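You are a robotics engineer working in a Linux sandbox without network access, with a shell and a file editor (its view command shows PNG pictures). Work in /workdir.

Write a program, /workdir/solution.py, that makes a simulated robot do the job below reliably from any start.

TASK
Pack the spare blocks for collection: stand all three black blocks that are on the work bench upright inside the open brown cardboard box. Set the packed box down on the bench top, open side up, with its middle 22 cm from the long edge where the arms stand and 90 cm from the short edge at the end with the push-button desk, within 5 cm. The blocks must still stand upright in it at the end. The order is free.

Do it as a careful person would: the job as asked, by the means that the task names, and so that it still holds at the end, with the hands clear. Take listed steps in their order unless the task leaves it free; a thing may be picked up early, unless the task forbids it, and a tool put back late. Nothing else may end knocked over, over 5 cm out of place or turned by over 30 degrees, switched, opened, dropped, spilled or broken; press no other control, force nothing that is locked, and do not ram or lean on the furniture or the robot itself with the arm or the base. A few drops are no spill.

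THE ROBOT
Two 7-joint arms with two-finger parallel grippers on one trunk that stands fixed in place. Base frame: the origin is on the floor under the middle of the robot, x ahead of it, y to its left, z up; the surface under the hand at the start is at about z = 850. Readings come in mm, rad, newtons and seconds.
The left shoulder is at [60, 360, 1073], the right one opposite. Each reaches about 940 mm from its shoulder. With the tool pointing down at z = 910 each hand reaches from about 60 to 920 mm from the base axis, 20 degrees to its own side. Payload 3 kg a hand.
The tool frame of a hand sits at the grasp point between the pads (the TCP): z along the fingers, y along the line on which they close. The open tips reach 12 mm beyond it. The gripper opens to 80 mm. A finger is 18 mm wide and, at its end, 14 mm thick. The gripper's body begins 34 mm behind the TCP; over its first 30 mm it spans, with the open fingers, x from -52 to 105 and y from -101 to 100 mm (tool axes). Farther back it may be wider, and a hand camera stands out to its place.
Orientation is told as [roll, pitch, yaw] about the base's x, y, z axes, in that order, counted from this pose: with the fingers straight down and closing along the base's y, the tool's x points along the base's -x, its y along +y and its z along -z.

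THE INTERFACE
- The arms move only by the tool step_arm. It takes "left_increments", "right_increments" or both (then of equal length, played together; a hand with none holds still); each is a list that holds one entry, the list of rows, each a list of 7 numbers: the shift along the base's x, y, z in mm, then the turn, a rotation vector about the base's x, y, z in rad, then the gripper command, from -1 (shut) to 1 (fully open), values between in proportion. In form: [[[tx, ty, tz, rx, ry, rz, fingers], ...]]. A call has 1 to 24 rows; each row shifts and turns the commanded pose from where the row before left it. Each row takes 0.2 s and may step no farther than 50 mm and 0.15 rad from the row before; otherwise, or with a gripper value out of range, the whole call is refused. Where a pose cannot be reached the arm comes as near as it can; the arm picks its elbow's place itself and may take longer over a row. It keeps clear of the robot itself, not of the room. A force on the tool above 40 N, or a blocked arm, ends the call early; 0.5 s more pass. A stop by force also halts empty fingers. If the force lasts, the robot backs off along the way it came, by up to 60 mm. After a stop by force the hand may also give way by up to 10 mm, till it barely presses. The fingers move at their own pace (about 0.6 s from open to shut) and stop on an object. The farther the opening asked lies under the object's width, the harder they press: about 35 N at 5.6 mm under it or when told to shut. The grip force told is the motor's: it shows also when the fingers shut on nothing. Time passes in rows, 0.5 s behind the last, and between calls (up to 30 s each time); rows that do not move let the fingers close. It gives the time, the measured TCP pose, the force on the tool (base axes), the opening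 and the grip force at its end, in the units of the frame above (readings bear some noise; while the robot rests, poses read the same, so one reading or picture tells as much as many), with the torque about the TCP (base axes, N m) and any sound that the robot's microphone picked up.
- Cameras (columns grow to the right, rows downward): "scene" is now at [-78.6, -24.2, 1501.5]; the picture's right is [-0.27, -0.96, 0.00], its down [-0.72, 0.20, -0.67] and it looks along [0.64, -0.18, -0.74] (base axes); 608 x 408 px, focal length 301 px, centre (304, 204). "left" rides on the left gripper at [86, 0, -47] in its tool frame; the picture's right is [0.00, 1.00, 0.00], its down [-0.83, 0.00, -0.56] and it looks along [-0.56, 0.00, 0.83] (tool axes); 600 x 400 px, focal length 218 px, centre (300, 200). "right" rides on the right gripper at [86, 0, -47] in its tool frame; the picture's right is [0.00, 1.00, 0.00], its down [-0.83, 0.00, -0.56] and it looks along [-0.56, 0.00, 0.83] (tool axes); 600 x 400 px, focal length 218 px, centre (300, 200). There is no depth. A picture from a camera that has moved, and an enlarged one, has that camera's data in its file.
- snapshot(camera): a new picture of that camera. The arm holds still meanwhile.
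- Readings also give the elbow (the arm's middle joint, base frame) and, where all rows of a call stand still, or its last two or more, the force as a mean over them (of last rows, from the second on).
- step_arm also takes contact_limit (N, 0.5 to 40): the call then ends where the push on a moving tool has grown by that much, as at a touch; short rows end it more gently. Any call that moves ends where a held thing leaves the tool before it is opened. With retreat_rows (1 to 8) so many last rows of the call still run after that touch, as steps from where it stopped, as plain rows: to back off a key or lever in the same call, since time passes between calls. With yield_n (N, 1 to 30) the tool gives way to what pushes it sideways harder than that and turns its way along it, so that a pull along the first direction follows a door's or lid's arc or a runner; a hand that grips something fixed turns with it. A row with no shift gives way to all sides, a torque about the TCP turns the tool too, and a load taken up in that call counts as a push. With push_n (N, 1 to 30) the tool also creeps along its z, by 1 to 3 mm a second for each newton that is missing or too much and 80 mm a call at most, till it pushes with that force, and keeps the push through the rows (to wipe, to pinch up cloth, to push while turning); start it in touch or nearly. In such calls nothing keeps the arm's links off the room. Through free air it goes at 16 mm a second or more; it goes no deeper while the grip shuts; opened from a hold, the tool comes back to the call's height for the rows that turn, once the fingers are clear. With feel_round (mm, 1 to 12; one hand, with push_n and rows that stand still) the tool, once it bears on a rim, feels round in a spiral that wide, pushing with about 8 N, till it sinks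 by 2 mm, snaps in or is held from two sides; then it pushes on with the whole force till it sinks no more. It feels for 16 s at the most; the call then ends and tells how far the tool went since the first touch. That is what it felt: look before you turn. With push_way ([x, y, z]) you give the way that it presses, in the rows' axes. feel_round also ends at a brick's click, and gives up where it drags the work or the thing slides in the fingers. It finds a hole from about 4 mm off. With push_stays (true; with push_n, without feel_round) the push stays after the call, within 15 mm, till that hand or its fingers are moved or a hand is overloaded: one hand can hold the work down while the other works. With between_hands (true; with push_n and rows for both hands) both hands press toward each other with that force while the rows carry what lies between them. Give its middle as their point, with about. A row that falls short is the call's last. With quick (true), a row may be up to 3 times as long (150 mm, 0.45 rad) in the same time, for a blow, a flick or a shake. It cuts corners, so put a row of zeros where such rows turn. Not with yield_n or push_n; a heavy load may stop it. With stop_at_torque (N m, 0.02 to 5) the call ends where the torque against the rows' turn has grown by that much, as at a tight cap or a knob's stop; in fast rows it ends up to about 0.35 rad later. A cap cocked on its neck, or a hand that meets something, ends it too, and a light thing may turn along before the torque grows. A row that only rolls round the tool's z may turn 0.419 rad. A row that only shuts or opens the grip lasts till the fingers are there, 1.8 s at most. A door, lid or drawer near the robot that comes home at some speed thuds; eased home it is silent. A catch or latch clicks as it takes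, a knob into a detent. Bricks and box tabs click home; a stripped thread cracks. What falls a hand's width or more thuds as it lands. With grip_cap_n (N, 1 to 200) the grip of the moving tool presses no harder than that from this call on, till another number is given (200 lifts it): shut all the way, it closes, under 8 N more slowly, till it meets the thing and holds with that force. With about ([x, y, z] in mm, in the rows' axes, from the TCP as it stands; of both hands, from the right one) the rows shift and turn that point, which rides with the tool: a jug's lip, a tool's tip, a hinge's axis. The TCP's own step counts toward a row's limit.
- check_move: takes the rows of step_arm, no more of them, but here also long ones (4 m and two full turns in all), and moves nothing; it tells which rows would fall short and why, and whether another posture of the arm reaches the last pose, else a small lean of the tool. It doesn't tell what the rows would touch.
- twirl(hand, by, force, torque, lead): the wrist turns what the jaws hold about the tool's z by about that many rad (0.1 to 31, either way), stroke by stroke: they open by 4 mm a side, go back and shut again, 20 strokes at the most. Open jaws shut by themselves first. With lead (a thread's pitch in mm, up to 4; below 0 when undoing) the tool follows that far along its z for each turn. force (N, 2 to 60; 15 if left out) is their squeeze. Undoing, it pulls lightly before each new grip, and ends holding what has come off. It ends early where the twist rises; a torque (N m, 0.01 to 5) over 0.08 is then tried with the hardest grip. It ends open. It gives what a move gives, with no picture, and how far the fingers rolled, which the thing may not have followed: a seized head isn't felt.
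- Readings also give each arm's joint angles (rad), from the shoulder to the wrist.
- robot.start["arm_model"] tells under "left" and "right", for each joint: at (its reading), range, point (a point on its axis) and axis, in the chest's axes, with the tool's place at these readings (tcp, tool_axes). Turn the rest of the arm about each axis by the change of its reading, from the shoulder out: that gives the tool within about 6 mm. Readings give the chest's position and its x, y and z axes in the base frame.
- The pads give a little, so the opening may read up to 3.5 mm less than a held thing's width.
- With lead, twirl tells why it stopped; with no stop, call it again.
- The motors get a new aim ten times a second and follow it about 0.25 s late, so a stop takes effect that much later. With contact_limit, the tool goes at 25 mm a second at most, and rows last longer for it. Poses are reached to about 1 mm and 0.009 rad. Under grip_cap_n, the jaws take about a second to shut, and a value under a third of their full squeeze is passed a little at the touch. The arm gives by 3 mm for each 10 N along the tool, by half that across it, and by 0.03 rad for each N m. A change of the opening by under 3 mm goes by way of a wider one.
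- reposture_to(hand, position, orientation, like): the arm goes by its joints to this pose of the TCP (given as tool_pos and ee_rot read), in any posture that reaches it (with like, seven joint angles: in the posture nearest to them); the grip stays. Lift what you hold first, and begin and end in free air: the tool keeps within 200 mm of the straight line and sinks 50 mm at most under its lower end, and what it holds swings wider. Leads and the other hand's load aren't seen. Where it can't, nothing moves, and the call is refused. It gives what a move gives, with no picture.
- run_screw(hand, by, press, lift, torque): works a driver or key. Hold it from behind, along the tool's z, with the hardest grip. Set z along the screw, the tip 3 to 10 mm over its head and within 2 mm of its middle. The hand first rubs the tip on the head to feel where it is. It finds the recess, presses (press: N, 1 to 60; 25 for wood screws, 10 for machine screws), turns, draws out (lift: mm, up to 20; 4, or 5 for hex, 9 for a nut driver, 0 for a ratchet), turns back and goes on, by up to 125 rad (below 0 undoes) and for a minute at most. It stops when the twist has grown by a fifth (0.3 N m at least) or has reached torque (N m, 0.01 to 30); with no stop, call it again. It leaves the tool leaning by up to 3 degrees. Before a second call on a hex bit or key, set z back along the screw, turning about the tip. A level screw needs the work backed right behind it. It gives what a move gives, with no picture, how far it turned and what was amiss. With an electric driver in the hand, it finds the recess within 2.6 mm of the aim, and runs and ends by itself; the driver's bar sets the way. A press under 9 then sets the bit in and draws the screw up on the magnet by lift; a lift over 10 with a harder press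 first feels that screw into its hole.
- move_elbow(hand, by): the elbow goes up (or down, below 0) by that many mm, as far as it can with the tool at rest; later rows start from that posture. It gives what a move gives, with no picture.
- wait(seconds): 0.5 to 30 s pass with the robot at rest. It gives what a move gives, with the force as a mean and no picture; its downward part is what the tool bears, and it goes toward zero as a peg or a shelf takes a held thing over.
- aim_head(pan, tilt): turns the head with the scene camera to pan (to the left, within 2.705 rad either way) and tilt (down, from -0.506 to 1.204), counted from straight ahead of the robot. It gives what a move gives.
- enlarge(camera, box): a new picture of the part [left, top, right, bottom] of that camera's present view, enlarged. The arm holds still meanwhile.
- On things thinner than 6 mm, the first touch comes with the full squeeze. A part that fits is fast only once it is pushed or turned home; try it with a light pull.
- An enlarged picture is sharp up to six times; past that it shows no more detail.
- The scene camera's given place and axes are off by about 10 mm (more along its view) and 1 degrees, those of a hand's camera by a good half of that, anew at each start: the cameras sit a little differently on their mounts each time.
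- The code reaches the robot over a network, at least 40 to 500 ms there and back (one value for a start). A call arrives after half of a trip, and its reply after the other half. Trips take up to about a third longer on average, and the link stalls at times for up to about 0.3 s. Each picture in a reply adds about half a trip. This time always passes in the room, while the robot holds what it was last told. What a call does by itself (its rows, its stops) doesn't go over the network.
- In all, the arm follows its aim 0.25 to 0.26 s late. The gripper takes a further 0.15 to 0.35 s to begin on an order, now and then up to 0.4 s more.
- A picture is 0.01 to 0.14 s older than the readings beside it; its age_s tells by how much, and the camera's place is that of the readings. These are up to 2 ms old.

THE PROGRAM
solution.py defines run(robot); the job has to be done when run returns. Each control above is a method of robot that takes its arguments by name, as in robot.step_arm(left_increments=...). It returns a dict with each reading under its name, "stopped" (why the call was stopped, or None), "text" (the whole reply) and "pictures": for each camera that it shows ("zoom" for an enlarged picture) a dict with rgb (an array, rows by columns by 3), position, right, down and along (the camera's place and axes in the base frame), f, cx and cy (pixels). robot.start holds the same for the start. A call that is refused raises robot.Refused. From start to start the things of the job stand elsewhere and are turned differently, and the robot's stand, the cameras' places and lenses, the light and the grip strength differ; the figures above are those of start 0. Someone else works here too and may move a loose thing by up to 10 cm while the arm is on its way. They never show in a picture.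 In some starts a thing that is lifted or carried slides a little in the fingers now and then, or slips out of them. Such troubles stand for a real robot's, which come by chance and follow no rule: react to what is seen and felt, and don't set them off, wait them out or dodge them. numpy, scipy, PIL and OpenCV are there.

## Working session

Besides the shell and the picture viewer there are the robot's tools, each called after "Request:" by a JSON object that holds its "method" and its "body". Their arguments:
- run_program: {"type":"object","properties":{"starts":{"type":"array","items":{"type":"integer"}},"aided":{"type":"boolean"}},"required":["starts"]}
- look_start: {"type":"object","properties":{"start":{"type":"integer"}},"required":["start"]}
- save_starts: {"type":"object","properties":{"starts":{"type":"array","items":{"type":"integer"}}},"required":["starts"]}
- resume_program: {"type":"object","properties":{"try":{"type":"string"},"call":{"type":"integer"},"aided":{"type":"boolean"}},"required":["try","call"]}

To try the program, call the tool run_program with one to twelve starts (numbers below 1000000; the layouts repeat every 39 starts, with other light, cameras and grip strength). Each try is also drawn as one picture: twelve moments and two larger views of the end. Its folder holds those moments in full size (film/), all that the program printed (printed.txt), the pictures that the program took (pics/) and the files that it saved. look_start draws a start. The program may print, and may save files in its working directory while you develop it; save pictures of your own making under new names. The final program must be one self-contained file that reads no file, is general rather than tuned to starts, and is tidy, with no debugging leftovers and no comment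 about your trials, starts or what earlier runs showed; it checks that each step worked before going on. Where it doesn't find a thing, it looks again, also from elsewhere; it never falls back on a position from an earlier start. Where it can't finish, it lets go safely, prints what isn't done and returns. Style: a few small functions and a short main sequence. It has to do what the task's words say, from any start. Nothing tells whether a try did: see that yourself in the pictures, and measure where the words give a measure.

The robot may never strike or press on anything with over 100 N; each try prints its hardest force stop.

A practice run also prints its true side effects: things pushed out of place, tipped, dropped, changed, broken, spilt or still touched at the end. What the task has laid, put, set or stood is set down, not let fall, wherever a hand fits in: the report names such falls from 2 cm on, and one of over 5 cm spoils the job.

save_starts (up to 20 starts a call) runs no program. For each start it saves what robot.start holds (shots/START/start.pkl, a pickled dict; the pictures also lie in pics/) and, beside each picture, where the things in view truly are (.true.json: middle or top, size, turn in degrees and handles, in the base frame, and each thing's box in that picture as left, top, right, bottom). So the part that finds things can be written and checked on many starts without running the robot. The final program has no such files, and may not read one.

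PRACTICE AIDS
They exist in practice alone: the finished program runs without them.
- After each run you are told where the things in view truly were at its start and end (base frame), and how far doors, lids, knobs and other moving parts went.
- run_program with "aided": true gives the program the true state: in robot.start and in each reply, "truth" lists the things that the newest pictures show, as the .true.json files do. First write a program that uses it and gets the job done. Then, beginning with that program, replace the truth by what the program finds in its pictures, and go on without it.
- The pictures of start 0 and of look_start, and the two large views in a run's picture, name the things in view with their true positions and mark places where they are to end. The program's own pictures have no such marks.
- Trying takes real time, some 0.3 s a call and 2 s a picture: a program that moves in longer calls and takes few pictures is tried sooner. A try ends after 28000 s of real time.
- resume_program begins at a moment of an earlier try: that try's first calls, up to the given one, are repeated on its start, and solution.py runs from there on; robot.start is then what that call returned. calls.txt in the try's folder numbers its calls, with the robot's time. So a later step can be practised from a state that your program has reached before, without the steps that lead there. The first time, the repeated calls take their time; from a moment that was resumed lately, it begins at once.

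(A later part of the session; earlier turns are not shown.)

Request:
{"method": "run_program", "body": {"starts": [1019,1020,1021,1022,1023,1024,1025,1026,1027,1028,1029,1030]}}

```text
start 1019: the program ran to its end; ended at 384 s after 210 calls; force stops 0; side effects: none; picture: runs/044_start1019/film.png
truly, at the start (base frame, mm): black block middle [586.0, 299.0, 898.0], turned 50.0 degrees; ship carton top [787.0, -101.0, 856.0], turned 46.0 degrees; black block middle [484.0, 33.0, 898.0], turned 45.0 degrees; black block middle [449.0, -198.0, 898.0], turned -97.0 degrees; open cardboard box middle [790.0, -102.0, 930.0], turned 46.0 degrees; work bench top [710.0, 150.0, 850.0], turned -90.0 degrees; pivot bush middle [652.0, -392.0, 863.0], turned -90.0 degrees; pivot bush middle [678.0, -408.0, 863.0], turned -50.0 degrees; pivot bush middle [722.0, -385.0, 864.0], turned -131.0 degrees; pivot bush middle [648.0, -422.0, 863.0], turned -70.0 degrees; parts bin middle [710.0, -420.0, 885.0], turned -90.0 degrees; pivot bush middle [677.0, -453.0, 864.0], turned -76.0 degrees; pivot bush middle [724.0, -440.0, 864.0], turned 34.0 degrees; line start button middle [725.0, -575.0, 943.0], slid to -0.0 (shut 0.0, open 4.0); plug gauge middle [626.0, 489.0, 856.0], turned -78.0 degrees; cap screw middle [871.0, -408.0, 859.0], turned 20.0 degrees
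truly, at the end (base frame, mm): black block middle [558.0, -10.0, 904.0], turned 1.0 degrees; black block middle [473.0, -47.0, 904.0], turned 0.0 degrees; black block middle [556.0, -83.0, 904.0], turned -180.0 degrees; open cardboard box middle [513.0, -47.0, 930.0], turned 90.0 degrees; work bench top [710.0, 150.0, 850.0], turned -90.0 degrees; plug gauge middle [626.0, 489.0, 856.0], turned -78.0 degrees
truly, parts that move: line start button slides from 0 (shut) to 4 (open) mm: -0 at the start, -0 to -0 on the way, -0 at the end; parts scale tare button slides from 0 (shut) to 2 (open) mm: -0 at the start, -0 to -0 on the way, -0 at the end; stop button slides from 0 (shut) to 4 (open) mm: -0 at the start, -0 to -0 on the way, -0 at the end; reset button slides from 0 (shut) to 4 (open) mm: -0 at the start, -0 to -0 on the way, -0 at the end; emergency stop button slides from 0 (shut) to 7 (open) mm: 0 at the start, 0 to 0 on the way, 0 at the end; far belt button slides from 0 (shut) to 4 (open) mm: -0 at the start, -0 to -0 on the way, -0 at the end
Done.

start 1020: the program ran to its end; ended at 384 s after 239 calls; force stops 0; side effects: none; picture: runs/044_start1020/film.png
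truly, at the start (base frame, mm): black block middle [398.0, 106.0, 898.0], turned -113.0 degrees; ship carton top [709.0, 24.0, 856.0], turned -55.0 degrees; black block middle [370.0, -54.0, 898.0], turned -97.0 degrees; black block middle [570.0, -261.0, 898.0], turned 163.0 degrees; open cardboard box middle [708.0, 21.0, 930.0], turned -55.0 degrees; pivot bush middle [652.0, -392.0, 863.0], turned -90.0 degrees; pivot bush middle [648.0, -422.0, 863.0], turned -70.0 degrees; pivot bush middle [678.0, -408.0, 863.0], turned -50.0 degrees; pivot bush middle [677.0, -453.0, 864.0], turned -76.0 degrees; parts bin middle [710.0, -420.0, 885.0], turned -90.0 degrees; pivot bush middle [724.0, -439.0, 864.0], turned 34.0 degrees; plug gauge middle [626.0, 441.0, 856.0], turned -78.0 degrees
truly, at the end (base frame, mm): black block middle [554.0, -12.0, 904.0], turned 1.0 degrees; ship carton top [512.0, -46.0, 856.0], turned -90.0 degrees; black block middle [556.0, -82.0, 904.0], turned -179.0 degrees; black block middle [469.0, -44.0, 904.0], turned 1.0 degrees; open cardboard box middle [509.0, -48.0, 930.0], turned -90.0 degrees; work bench top [710.0, 150.0, 850.0], turned -90.0 degrees; plug gauge middle [626.0, 441.0, 856.0], turned -78.0 degrees
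truly, parts that move: line start button slides from 0 (shut) to 4 (open) mm: -0 at the start, -0 to -0 on the way, -0 at the end; parts scale tare button slides from 0 (shut) to 2 (open) mm: -0 at the start, -0 to -0 on the way, -0 at the end; stop button slides from 0 (shut) to 4 (open) mm: -0 at the start, -0 to -0 on the way, -0 at the end; reset button slides from 0 (shut) to 4 (open) mm: -0 at the start, -0 to -0 on the way, -0 at the end; emergency stop button slides from 0 (shut) to 7 (open) mm: 0 at the start, 0 to 0 on the way, 0 at the end; far belt button slides from 0 (shut) to 4 (open) mm: -0 at the start, -0 to -0 on the way, -0 at the end
Done.

start 1021: the program ran to its end; ended at 824 s after 430 calls; force stops 0; side effects: none; picture: runs/044_start1021/film.png
truly, at the start (base frame, mm): black block middle [376.0, 155.0, 898.0], turned 160.0 degrees; black block middle [485.0, 45.0, 898.0], turned 167.0 degrees; black block middle [570.0, -235.0, 898.0], turned -9.0 degrees; open cardboard box middle [779.0, 38.0, 930.0], turned 106.0 degrees; pivot bush middle [652.0, -392.0, 863.0], turned -90.0 degrees; pivot bush middle [678.0, -408.0, 863.0], turned -50.0 degrees; pivot bush middle [648.0, -422.0, 863.0], turned -70.0 degrees; parts bin middle [710.0, -420.0, 885.0], turned -90.0 degrees; pivot bush middle [724.0, -440.0, 864.0], turned 34.0 degrees; pivot bush middle [677.0, -453.0, 864.0], turned -76.0 degrees; cap screw middle [871.0, -408.0, 859.0], turned 20.0 degrees; line start button middle [725.0, -575.0, 943.0], slid to -0.0 (shut 0.0, open 4.0); cap screw middle [886.0, -419.0, 859.0], turned -158.0 degrees; cap screw middle [867.0, -454.0, 859.0], turned 94.0 degrees; plug gauge middle [626.0, 432.0,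 856.0], turned -78.0 degrees; parts bin middle [910.0, -420.0, 885.0], turned -90.0 degrees
truly, at the end (base frame, mm): black block middle [470.0, -51.0, 904.0], turned 0.0 degrees; ship carton top [511.0, -50.0, 856.0], turned 90.0 degrees; black block middle [557.0, -16.0, 904.0], turned -180.0 degrees; black block middle [555.0, -92.0, 904.0], turned -180.0 degrees; open cardboard box middle [514.0, -48.0, 930.0], turned 90.0 degrees; work bench top [710.0, 150.0, 850.0], turned -90.0 degrees; plug gauge middle [626.0, 432.0, 856.0], turned -78.0 degrees
truly, parts that move: line start button slides from 0 (shut) to 4 (open) mm: -0 at the start, -0 to -0 on the way, -0 at the end; parts scale tare button slides from 0 (shut) to 2 (open) mm: -0 at the start, -0 to -0 on the way, -0 at the end; stop button slides from 0 (shut) to 4 (open) mm: -0 at the start, -0 to -0 on the way, -0 at the end; reset button slides from 0 (shut) to 4 (open) mm: -0 at the start, -0 to -0 on the way, -0 at the end; emergency stop button slides from 0 (shut) to 7 (open) mm: 0 at the start, 0 to 0 on the way, 0 at the end; far belt button slides from 0 (shut) to 4 (open) mm: -0 at the start, -0 to -0 on the way, -0 at the end; top bench drawer slides from 0 (shut) to 420 (open) mm: 0 at the start, 0 to 0 on the way, 0 at the end; line direction switch turns from -40 (shut) to 40 (open) degrees: -40 at the start, -40 to -40 on the way, -40 at the end
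Looking again: the load slipped.
Looking again: the block has slid in the fingers.
Looking again: the load slipped.
Looking again: the block has been moved.
Done.

start 1022: the program ran to its end; ended at 516 s after 323 calls; force stops 0; side effects: none; picture: runs/044_start1022/film.png
truly, at the start (base frame, mm): black block middle [458.0, 201.0, 898.0], turned 146.0 degrees; black block middle [304.0, -82.0, 898.0], turned -3.0 degrees; black block middle [389.0, -305.0, 898.0], turned -179.0 degrees; open cardboard box middle [749.0, -66.0, 930.0], turned 35.0 degrees; work bench top [660.0, 150.0, 850.0], turned -90.0 degrees; plug gauge middle [615.0, 385.0, 856.0], turned -78.0 degrees; pivot bush middle [602.0, -392.0, 863.0], turned -90.0 degrees; pivot bush middle [598.0, -422.0, 863.0], turned -70.0 degrees; pivot bush middle [628.0, -408.0, 863.0], turned -50.0 degrees; parts bin middle [660.0, -420.0, 885.0], turned -90.0 degrees; pivot bush middle [627.0, -453.0, 864.0], turned -76.0 degrees; pivot bush middle [674.0, -440.0, 864.0], turned 34.0 degrees; parts scale tare button middle [594.0, 585.0, 869.0], slid to -0.0 (shut 0.0, open 2.0); line start button middle [675.0, -575.0, 943.0], slid to -0.0 (shut 0.0, open 4.0)
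truly, at the end (base frame, mm): black block middle [508.0, -13.0, 904.0], turned 180.0 degrees; ship carton top [463.0, -48.0, 856.0], turned 90.0 degrees; black block middle [419.0, -49.0, 904.0], turned -180.0 degrees; black block middle [509.0, -84.0, 904.0], turned 180.0 degrees; open cardboard box middle [465.0, -46.0, 930.0], turned 90.0 degrees; work bench top [660.0, 150.0, 850.0], turned -90.0 degrees; plug gauge middle [615.0, 385.0, 856.0], turned -78.0 degrees
truly, parts that move: parts scale tare button slides from 0 (shut) to 2 (open) mm: -0 at the start, -0 to -0 on the way, -0 at the end; line start button slides from 0 (shut) to 4 (open) mm: -0 at the start, -0 to -0 on the way, -0 at the end; stop button slides from 0 (shut) to 4 (open) mm: -0 at the start, -0 to -0 on the way, -0 at the end; reset button slides from 0 (shut) to 4 (open) mm: -0 at the start, -0 to -0 on the way, -0 at the end; emergency stop button slides from 0 (shut) to 7 (open) mm: 0 at the start, 0 to 0 on the way, 0 at the end; near belt button slides from 0 (shut) to 4 (open) mm: -0 at the start, -0 to -0 on the way, -0 at the end; far belt button slides from 0 (shut) to 4 (open) mm: -0 at the start, -0 to -0 on the way, -0 at the end
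Looking again: the load slipped.
Done.

start 1023: the program ran to its end; ended at 417 s after 268 calls; force stops 0; side effects: none; picture: runs/044_start1023/film.png
truly, at the start (base frame, mm): black block middle [510.0, 68.0, 898.0], turned -119.0 degrees; black block middle [350.0, 11.0, 898.0], turned -147.0 degrees; black block middle [334.0, -296.0, 898.0], turned -18.0 degrees; open cardboard box middle [787.0, -62.0, 930.0], turned 60.0 degrees; work bench top [710.0, 150.0, 850.0], turned -90.0 degrees; pivot bush middle [652.0, -392.0, 863.0], turned -90.0 degrees; pivot bush middle [648.0, -422.0, 863.0], turned -70.0 degrees; pivot bush middle [678.0, -408.0, 863.0], turned -50.0 degrees; pivot bush middle [722.0, -384.0, 864.0], turned -131.0 degrees; parts bin middle [710.0, -420.0, 885.0], turned -90.0 degrees; pivot bush middle [677.0, -453.0, 864.0], turned -76.0 degrees; pivot bush middle [724.0, -439.0, 864.0], turned 34.0 degrees; plug gauge middle [626.0, 315.0, 856.0], turned -78.0 degrees; line start button middle [725.0, -575.0, 943.0], slid to -0.0 (shut 0.0, open 4.0); far belt button middle [815.0, -575.0, 943.0], slid to -0.0 (shut 0.0, open 4.0); cap screw middle [871.0, -408.0, 859.0], turned 20.0 degrees
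truly, at the end (base frame, mm): black block middle [468.0, -49.0, 904.0], turned -179.0 degrees; ship carton top [510.0, -49.0, 856.0], turned 90.0 degrees; black block middle [555.0, -13.0, 904.0], turned -179.0 degrees; black block middle [556.0, -86.0, 904.0], turned 0.0 degrees; open cardboard box middle [513.0, -47.0, 930.0], turned 90.0 degrees; work bench top [710.0, 150.0, 850.0], turned -90.0 degrees; plug gauge middle [626.0, 315.0, 856.0], turned -78.0 degrees
truly, parts that move: line start button slides from 0 (shut) to 4 (open) mm: -0 at the start, -0 to -0 on the way, -0 at the end; far belt button slides from 0 (shut) to 4 (open) mm: -0 at the start, -0 to -0 on the way, -0 at the end; parts scale tare button slides from 0 (shut) to 2 (open) mm: -0 at the start, -0 to -0 on the way, -0 at the end; stop button slides from 0 (shut) to 4 (open) mm: -0 at the start, -0 to -0 on the way, -0 at the end; reset button slides from 0 (shut) to 4 (open) mm: -0 at the start, -0 to -0 on the way, -0 at the end; emergency stop button slides from 0 (shut) to 7 (open) mm: 0 at the start, 0 to 0 on the way, 0 at the end; top bench drawer slides from 0 (shut) to 420 (open) mm: 0 at the start, 0 to 0 on the way, 0 at the end; label printer power button slides from 0 (shut) to 2 (open) mm: -0 at the start, -0 to -0 on the way, -0 at the end
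Looking again: the block has slid in the fingers.
Done.

start 1024: the program ran to its end; ended at 419 s after 239 calls; force stops 0; side effects: none; picture: runs/044_start1024/film.png
truly, at the start (base frame, mm): black block middle [340.0, 199.0, 898.0], turned 72.0 degrees; ship carton top [682.0, 60.0, 856.0], turned -108.0 degrees; black block middle [418.0, 91.0, 898.0], turned 171.0 degrees; black block middle [430.0, -165.0, 898.0], turned -122.0 degrees; open cardboard box middle [679.0, 59.0, 930.0], turned -108.0 degrees; work bench top [710.0, 200.0, 850.0], turned -90.0 degrees; plug gauge middle [626.0, 383.0, 856.0], turned -78.0 degrees; pivot bush middle [652.0, -342.0, 863.0], turned -90.0 degrees; pivot bush middle [678.0, -358.0, 863.0], turned -50.0 degrees; pivot bush middle [648.0, -372.0, 863.0], turned -70.0 degrees; parts bin middle [710.0, -370.0, 885.0], turned -90.0 degrees; pivot bush middle [677.0, -403.0, 864.0], turned -76.0 degrees; pivot bush middle [724.0, -390.0, 864.0], turned 34.0 degrees; parts scale tare button middle [644.0, 635.0, 869.0], slid to -0.0 (shut 0.0, open 2.0); line start button middle [725.0, -525.0, 943.0], slid to -0.0 (shut 0.0, open 4.0); cap screw middle [871.0, -358.0, 859.0], turned 20.0 degrees
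truly, at the end (base frame, mm): black block middle [559.0, 40.0, 904.0], turned 179.0 degrees; ship carton top [511.0, 4.0, 856.0], turned -90.0 degrees; black block middle [467.0, 1.0, 904.0], turned 0.0 degrees; black block middle [552.0, -34.0, 904.0], turned 180.0 degrees; open cardboard box middle [508.0, 2.0, 930.0], turned -90.0 degrees; pivot bush middle [652.0, -342.0, 863.0], turned -90.0 degrees; pivot bush middle [648.0, -372.0, 863.0], turned -70.0 degrees; pivot bush middle [678.0, -358.0, 863.0], turned -50.0 degrees; pivot bush middle [677.0, -403.0, 864.0], turned -76.0 degrees; parts bin middle [710.0, -370.0, 885.0], turned -90.0 degrees; pivot bush middle [722.0, -335.0, 864.0], turned -131.0 degrees; line start button middle [725.0, -525.0, 943.0], slid to -0.0 (shut 0.0, open 4.0); pivot bush middle [724.0, -390.0, 864.0], turned 34.0 degrees
truly, parts that move: parts scale tare button slides from 0 (shut) to 2 (open) mm: -0 at the start, -0 to -0 on the way, -0 at the end; line start button slides from 0 (shut) to 4 (open) mm: -0 at the start, -0 to -0 on the way, -0 at the end; stop button slides from 0 (shut) to 4 (open) mm: -0 at the start, -0 to -0 on the way, -0 at the end; reset button slides from 0 (shut) to 4 (open) mm: -0 at the start, -0 to -0 on the way, -0 at the end; emergency stop button slides from 0 (shut) to 7 (open) mm: 0 at the start, 0 to 0 on the way, 0 at the end; far belt button slides from 0 (shut) to 4 (open) mm: -0 at the start, -0 to -0 on the way, -0 at the end; top bench drawer slides from 0 (shut) to 420 (open) mm: 0 at the start, 0 to 0 on the way, 0 at the end
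Done.

start 1025: the program ran to its end; ended at 391 s after 239 calls; force stops 0; side effects: none; picture: runs/044_start1025/film.png
truly, at the start (base frame, mm): black block middle [373.0, 209.0, 898.0], turned -106.0 degrees; black block middle [394.0, 77.0, 898.0], turned -45.0 degrees; black block middle [412.0, -130.0, 898.0], turned 100.0 degrees; open cardboard box middle [794.0, 38.0, 930.0], turned 123.0 degrees; pivot bush middle [702.0, -392.0, 863.0], turned -90.0 degrees; plug gauge middle [607.0, 385.0, 856.0], turned -78.0 degrees; pivot bush middle [728.0, -408.0, 863.0], turned -50.0 degrees; pivot bush middle [698.0, -422.0, 863.0], turned -70.0 degrees; parts bin middle [760.0, -420.0, 885.0], turned -90.0 degrees; pivot bush middle [727.0, -453.0, 864.0], turned -76.0 degrees; pivot bush middle [774.0, -440.0, 864.0], turned 34.0 degrees; line start button middle [775.0, -575.0, 943.0], slid to -0.0 (shut 0.0, open 4.0); cap screw middle [936.0, -419.0, 859.0], turned -158.0 degrees; far belt button middle [865.0, -575.0, 943.0], slid to -0.0 (shut 0.0, open 4.0); parts bin middle [960.0, -420.0, 885.0], turned -90.0 degrees; parts scale tare button middle [694.0, 585.0, 869.0], slid to -0.0 (shut 0.0, open 2.0)
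truly, at the end (base frame, mm): black block middle [518.0, -51.0, 904.0], turned -180.0 degrees; ship carton top [561.0, -49.0, 856.0], turned 90.0 degrees; black block middle [608.0, -14.0, 904.0], turned 0.0 degrees; black block middle [602.0, -86.0, 904.0], turned -1.0 degrees; open cardboard box middle [564.0, -47.0, 930.0], turned 90.0 degrees; work bench top [760.0, 150.0, 850.0], turned -90.0 degrees; plug gauge middle [607.0, 385.0, 856.0], turned -78.0 degrees
truly, parts that move: line start button slides from 0 (shut) to 4 (open) mm: -0 at the start, -0 to -0 on the way, -0 at the end; far belt button slides from 0 (shut) to 4 (open) mm: -0 at the start, -0 to -0 on the way, -0 at the end; parts scale tare button slides from 0 (shut) to 2 (open) mm: -0 at the start, -0 to -0 on the way, -0 at the end; stop button slides from 0 (shut) to 4 (open) mm: -0 at the start, -0 to -0 on the way, -0 at the end; reset button slides from 0 (shut) to 4 (open) mm: -0 at the start, -0 to -0 on the way, -0 at the end; top bench drawer slides from 0 (shut) to 420 (open) mm: 0 at the start, 0 to 0 on the way, 0 at the end
Done.

start 1026: the program ran to its end; ended at 417 s after 211 calls; force stops 0; side effects: none; picture: runs/044_start1026/film.png
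truly, at the start (base frame, mm): black block middle [524.0, 29.0, 898.0], turned 72.0 degrees; ship carton top [758.0, -68.0, 856.0], turned -176.0 degrees; black block middle [456.0, -254.0, 898.0], turned 110.0 degrees; black block middle [498.0, -348.0, 898.0], turned 144.0 degrees; open cardboard box middle [756.0, -65.0, 930.0], turned -176.0 degrees; work bench top [760.0, 150.0, 850.0], turned -90.0 degrees; pivot bush middle [702.0, -392.0, 863.0], turned -90.0 degrees; pivot bush middle [698.0, -422.0, 863.0], turned -70.0 degrees; pivot bush middle [728.0, -408.0, 863.0], turned -50.0 degrees; pivot bush middle [727.0, -453.0, 864.0], turned -76.0 degrees; parts bin middle [760.0, -420.0, 885.0], turned -90.0 degrees; pivot bush middle [772.0, -384.0, 864.0], turned -131.0 degrees; pivot bush middle [774.0, -439.0, 864.0], turned 34.0 degrees; plug gauge middle [638.0, 385.0, 856.0], turned -78.0 degrees; stop button middle [775.0, -670.0, 943.0], slid to -0.0 (shut 0.0, open 4.0)
truly, at the end (base frame, mm): black block middle [606.0, -14.0, 904.0], turned 0.0 degrees; ship carton top [562.0, -49.0, 856.0], turned -90.0 degrees; black block middle [517.0, -50.0, 904.0], turned 0.0 degrees; black block middle [603.0, -87.0, 904.0], turned 179.0 degrees; open cardboard box middle [559.0, -51.0, 930.0], turned -90.0 degrees; work bench top [760.0, 150.0, 850.0], turned -90.0 degrees; plug gauge middle [638.0, 385.0, 856.0], turned -78.0 degrees
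truly, parts that move: stop button slides from 0 (shut) to 4 (open) mm: -0 at the start, -0 to -0 on the way, -0 at the end; parts scale tare button slides from 0 (shut) to 2 (open) mm: -0 at the start, -0 to -0 on the way, -0 at the end; line start button slides from 0 (shut) to 4 (open) mm: -0 at the start, -0 to -0 on the way, -0 at the end; reset button slides from 0 (shut) to 4 (open) mm: -0 at the start, -0 to -0 on the way, -0 at the end; far belt button slides from 0 (shut) to 4 (open) mm: -0 at the start, -0 to -0 on the way, -0 at the end
Done.

start 1027: the program ran to its end; ended at 376 s after 244 calls; force stops 0; side effects: none; picture: runs/044_start1027/film.png
truly, at the start (base frame, mm): black block middle [464.0, -14.0, 898.0], turned 48.0 degrees; black block middle [376.0, -248.0, 898.0], turned -133.0 degrees; black block middle [385.0, -384.0, 898.0], turned 21.0 degrees; open cardboard box middle [783.0, -121.0, 930.0], turned 175.0 degrees; work bench top [710.0, 100.0, 850.0], turned -90.0 degrees; pivot bush middle [652.0, -442.0, 863.0], turned -90.0 degrees; pivot bush middle [648.0, -472.0, 863.0], turned -70.0 degrees; pivot bush middle [678.0, -458.0, 863.0], turned -50.0 degrees; pivot bush middle [677.0, -503.0, 864.0], turned -76.0 degrees; plug gauge middle [626.0, 251.0, 856.0], turned -78.0 degrees; pivot bush middle [722.0, -435.0, 864.0], turned -131.0 degrees; parts bin middle [710.0, -470.0, 885.0], turned -90.0 degrees; pivot bush middle [724.0, -490.0, 864.0], turned 34.0 degrees
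truly, at the end (base frame, mm): black block middle [473.0, -95.0, 904.0], turned 0.0 degrees; black block middle [557.0, -130.0, 904.0], turned 180.0 degrees; black block middle [557.0, -59.0, 904.0], turned -1.0 degrees; open cardboard box middle [513.0, -95.0, 930.0], turned 90.0 degrees; work bench top [710.0, 100.0, 850.0], turned -90.0 degrees; plug gauge middle [626.0, 251.0, 856.0], turned -78.0 degrees
truly, parts that move: parts scale tare button slides from 0 (shut) to 2 (open) mm: -0 at the start, -0 to -0 on the way, -0 at the end; line start button slides from 0 (shut) to 4 (open) mm: -0 at the start, -0 to -0 on the way, -0 at the end; far belt button slides from 0 (shut) to 4 (open) mm: -0 at the start, -0 to -0 on the way, -0 at the end; stop button slides from 0 (shut) to 4 (open) mm: -0 at the start, -0 to -0 on the way, -0 at the end; reset button slides from 0 (shut) to 4 (open) mm: -0 at the start, -0 to -0 on the way, -0 at the end; emergency stop button slides from 0 (shut) to 7 (open) mm: 0 at the start, 0 to 0 on the way, 0 at the end; near belt button slides from 0 (shut) to 4 (open) mm: -0 at the start, -0 to -0 on the way, -0 at the end
Done.

start 1028: the program ran to its end; ended at 578 s after 332 calls; force stops 0; side effects: none; picture: runs/044_start1028/film.png
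truly, at the start (base frame, mm): black block middle [390.0, 194.0, 898.0], turned -46.0 degrees; black block middle [413.0, 32.0, 898.0], turned -170.0 degrees; black block middle [459.0, -123.0, 898.0], turned -1.0 degrees; open cardboard box middle [747.0, -105.0, 930.0], turned -58.0 degrees; work bench top [710.0, 150.0, 850.0], turned -90.0 degrees; pivot bush middle [652.0, -392.0, 863.0], turned -90.0 degrees; pivot bush middle [648.0, -422.0, 863.0], turned -70.0 degrees; pivot bush middle [678.0, -408.0, 863.0], turned -50.0 degrees; pivot bush middle [722.0, -384.0, 864.0], turned -131.0 degrees; parts bin middle [710.0, -420.0, 885.0], turned -90.0 degrees; pivot bush middle [677.0, -453.0, 864.0], turned -76.0 degrees; pivot bush middle [724.0, -439.0, 864.0], turned 34.0 degrees; line start button middle [725.0, -575.0, 943.0], slid to -0.0 (shut 0.0, open 4.0); plug gauge middle [626.0, 479.0, 856.0], turned -78.0 degrees; far belt button middle [815.0, -575.0, 943.0], slid to -0.0 (shut 0.0, open 4.0); cap screw middle [871.0, -408.0, 859.0], turned 20.0 degrees
truly, at the end (base frame, mm): black block middle [475.0, -47.0, 904.0], turned -180.0 degrees; black block middle [561.0, -17.0, 904.0], turned -179.0 degrees; black block middle [555.0, -85.0, 904.0], turned 0.0 degrees; open cardboard box middle [509.0, -50.0, 930.0], turned -90.0 degrees; work bench top [710.0, 150.0, 850.0], turned -90.0 degrees; plug gauge middle [626.0, 479.0, 856.0], turned -78.0 degrees
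truly, parts that move: line start button slides from 0 (shut) to 4 (open) mm: -0 at the start, -0 to -0 on the way, -0 at the end; far belt button slides from 0 (shut) to 4 (open) mm: -0 at the start, -0 to -0 on the way, -0 at the end; parts scale tare button slides from 0 (shut) to 2 (open) mm: -0 at the start, -0 to -0 on the way, -0 at the end; stop button slides from 0 (shut) to 4 (open) mm: -0 at the start, -0 to -0 on the way, -0 at the end; reset button slides from 0 (shut) to 4 (open) mm: -0 at the start, -0 to -0 on the way, -0 at the end; emergency stop button slides from 0 (shut) to 7 (open) mm: 0 at the start, 0 to 0 on the way, 0 at the end; near belt button slides from 0 (shut) to 4 (open) mm: -0 at the start, -0 to -0 on the way, -0 at the end; ram switch turns from -40 (shut) to 40 (open) degrees: -40 at the start, -40 to -40 on the way, -40 at the end
Looking again: the load slipped.
Looking again: the load slipped.
Looking again: the block has slid in the fingers.
Done.

start 1029: the program ran to its end; ended at 881 s after 418 calls; force stops 0; side effects: none; picture: runs/044_start1029/film.png
truly, at the start (base frame, mm): black block middle [582.0, 162.0, 898.0], turned -8.0 degrees; black block middle [433.0, 18.0, 898.0], turned -43.0 degrees; black block middle [479.0, -213.0, 898.0], turned 49.0 degrees; open cardboard box middle [763.0, -72.0, 930.0], turned 84.0 degrees; work bench top [710.0, 150.0, 850.0], turned -90.0 degrees; pivot bush middle [652.0, -392.0, 863.0], turned -90.0 degrees; pivot bush middle [648.0, -422.0, 863.0], turned -70.0 degrees; pivot bush middle [678.0, -408.0, 863.0], turned -50.0 degrees; pivot bush middle [722.0, -385.0, 864.0], turned -131.0 degrees; parts bin middle [710.0, -420.0, 885.0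], turned -90.0 degrees; pivot bush middle [677.0, -453.0, 864.0], turned -76.0 degrees; pivot bush middle [724.0, -440.0, 864.0], turned 34.0 degrees; plug gauge middle [681.0, 385.0, 856.0], turned -78.0 degrees; line start button middle [725.0, -575.0, 943.0], slid to -0.0 (shut 0.0, open 4.0); cap screw middle [871.0, -408.0, 859.0], turned 20.0 degrees; far belt button middle [815.0, -575.0, 943.0], slid to -0.0 (shut 0.0, open 4.0)
truly, at the end (base frame, mm): black block middle [472.0, -51.0, 904.0], turned 178.0 degrees; ship carton top [512.0, -50.0, 856.0], turned 90.0 degrees; black block middle [555.0, -10.0, 904.0], turned -1.0 degrees; black block middle [555.0, -87.0, 904.0], turned 0.0 degrees; open cardboard box middle [515.0, -48.0, 930.0], turned 90.0 degrees; work bench top [710.0, 150.0, 850.0], turned -90.0 degrees; plug gauge middle [681.0, 385.0, 856.0], turned -78.0 degrees
truly, parts that move: line start button slides from 0 (shut) to 4 (open) mm: -0 at the start, -0 to -0 on the way, -0 at the end; far belt button slides from 0 (shut) to 4 (open) mm: -0 at the start, -0 to -0 on the way, -0 at the end; parts scale tare button slides from 0 (shut) to 2 (open) mm: -0 at the start, -0 to -0 on the way, -0 at the end; stop button slides from 0 (shut) to 4 (open) mm: -0 at the start, -0 to -0 on the way, -0 at the end; reset button slides from 0 (shut) to 4 (open) mm: -0 at the start, -0 to -0 on the way, -0 at the end; emergency stop button slides from 0 (shut) to 7 (open) mm: 0 at the start, 0 to 0 on the way, 0 at the end; top bench drawer slides from 0 (shut) to 420 (open) mm: 0 at the start, 0 to 0 on the way, 0 at the end; middle bench drawer slides from 0 (shut) to 420 (open) mm: 0 at the start, 0 to 0 on the way, 0 at the end
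Looking again: the load slipped.
Looking again: the block has slid in the fingers.
Looking again: the load slipped.
Looking again: the load slipped.
Done.

start 1030: the program ran to its end; ended at 375 s after 241 calls; force stops 0; side effects: none; picture: runs/044_start1030/film.png
truly, at the start (base frame, mm): black block middle [377.0, 111.0, 898.0], turned -140.0 degrees; ship carton top [719.0, -144.0, 856.0], turned -30.0 degrees; black block middle [329.0, -66.0, 898.0], turned 16.0 degrees; black block middle [385.0, -374.0, 898.0], turned -150.0 degrees; open cardboard box middle [719.0, -147.0, 930.0], turned -30.0 degrees; work bench top [710.0, 150.0, 850.0], turned -90.0 degrees; pivot bush middle [652.0, -392.0, 863.0], turned -90.0 degrees; pivot bush middle [648.0, -422.0, 863.0], turned -70.0 degrees; pivot bush middle [678.0, -408.0, 863.0], turned -50.0 degrees; pivot bush middle [677.0, -453.0, 864.0], turned -76.0 degrees; parts bin middle [710.0, -420.0, 885.0], turned -90.0 degrees; pivot bush middle [722.0, -384.0, 864.0], turned -131.0 degrees; pivot bush middle [724.0, -439.0, 864.0], turned 34.0 degrees; plug gauge middle [626.0, 238.0, 856.0], turned -78.0 degrees; line start button middle [725.0, -575.0, 943.0], slid to -0.0 (shut 0.0, open 4.0); stop button middle [725.0, -670.0, 943.0], slid to -0.0 (shut 0.0, open 4.0)
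truly, at the end (base frame, mm): black block middle [554.0, -13.0, 904.0], turned -180.0 degrees; ship carton top [510.0, -48.0, 856.0], turned -90.0 degrees; black block middle [552.0, -84.0, 904.0], turned 1.0 degrees; black block middle [467.0, -49.0, 904.0], turned 0.0 degrees; open cardboard box middle [507.0, -50.0, 930.0], turned -90.0 degrees; work bench top [710.0, 150.0, 850.0], turned -90.0 degrees; plug gauge middle [626.0, 238.0, 856.0], turned -78.0 degrees
truly, parts that move: line start button slides from 0 (shut) to 4 (open) mm: -0 at the start, -0 to -0 on the way, -0 at the end; stop button slides from 0 (shut) to 4 (open) mm: -0 at the start, -0 to -0 on the way, -0 at the end; parts scale tare button slides from 0 (shut) to 2 (open) mm: -0 at the start, -0 to -0 on the way, -0 at the end; reset button slides from 0 (shut) to 4 (open) mm: -0 at the start, -0 to -0 on the way, -0 at the end; emergency stop button slides from 0 (shut) to 7 (open) mm: 0 at the start, 0 to 0 on the way, 0 at the end; far belt button slides from 0 (shut) to 4 (open) mm: -0 at the start, -0 to -0 on the way, -0 at the end; line direction switch turns from -40 (shut) to 40 (open) degrees: -40 at the start, -40 to -40 on the way, -40 at the end
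Done.
```

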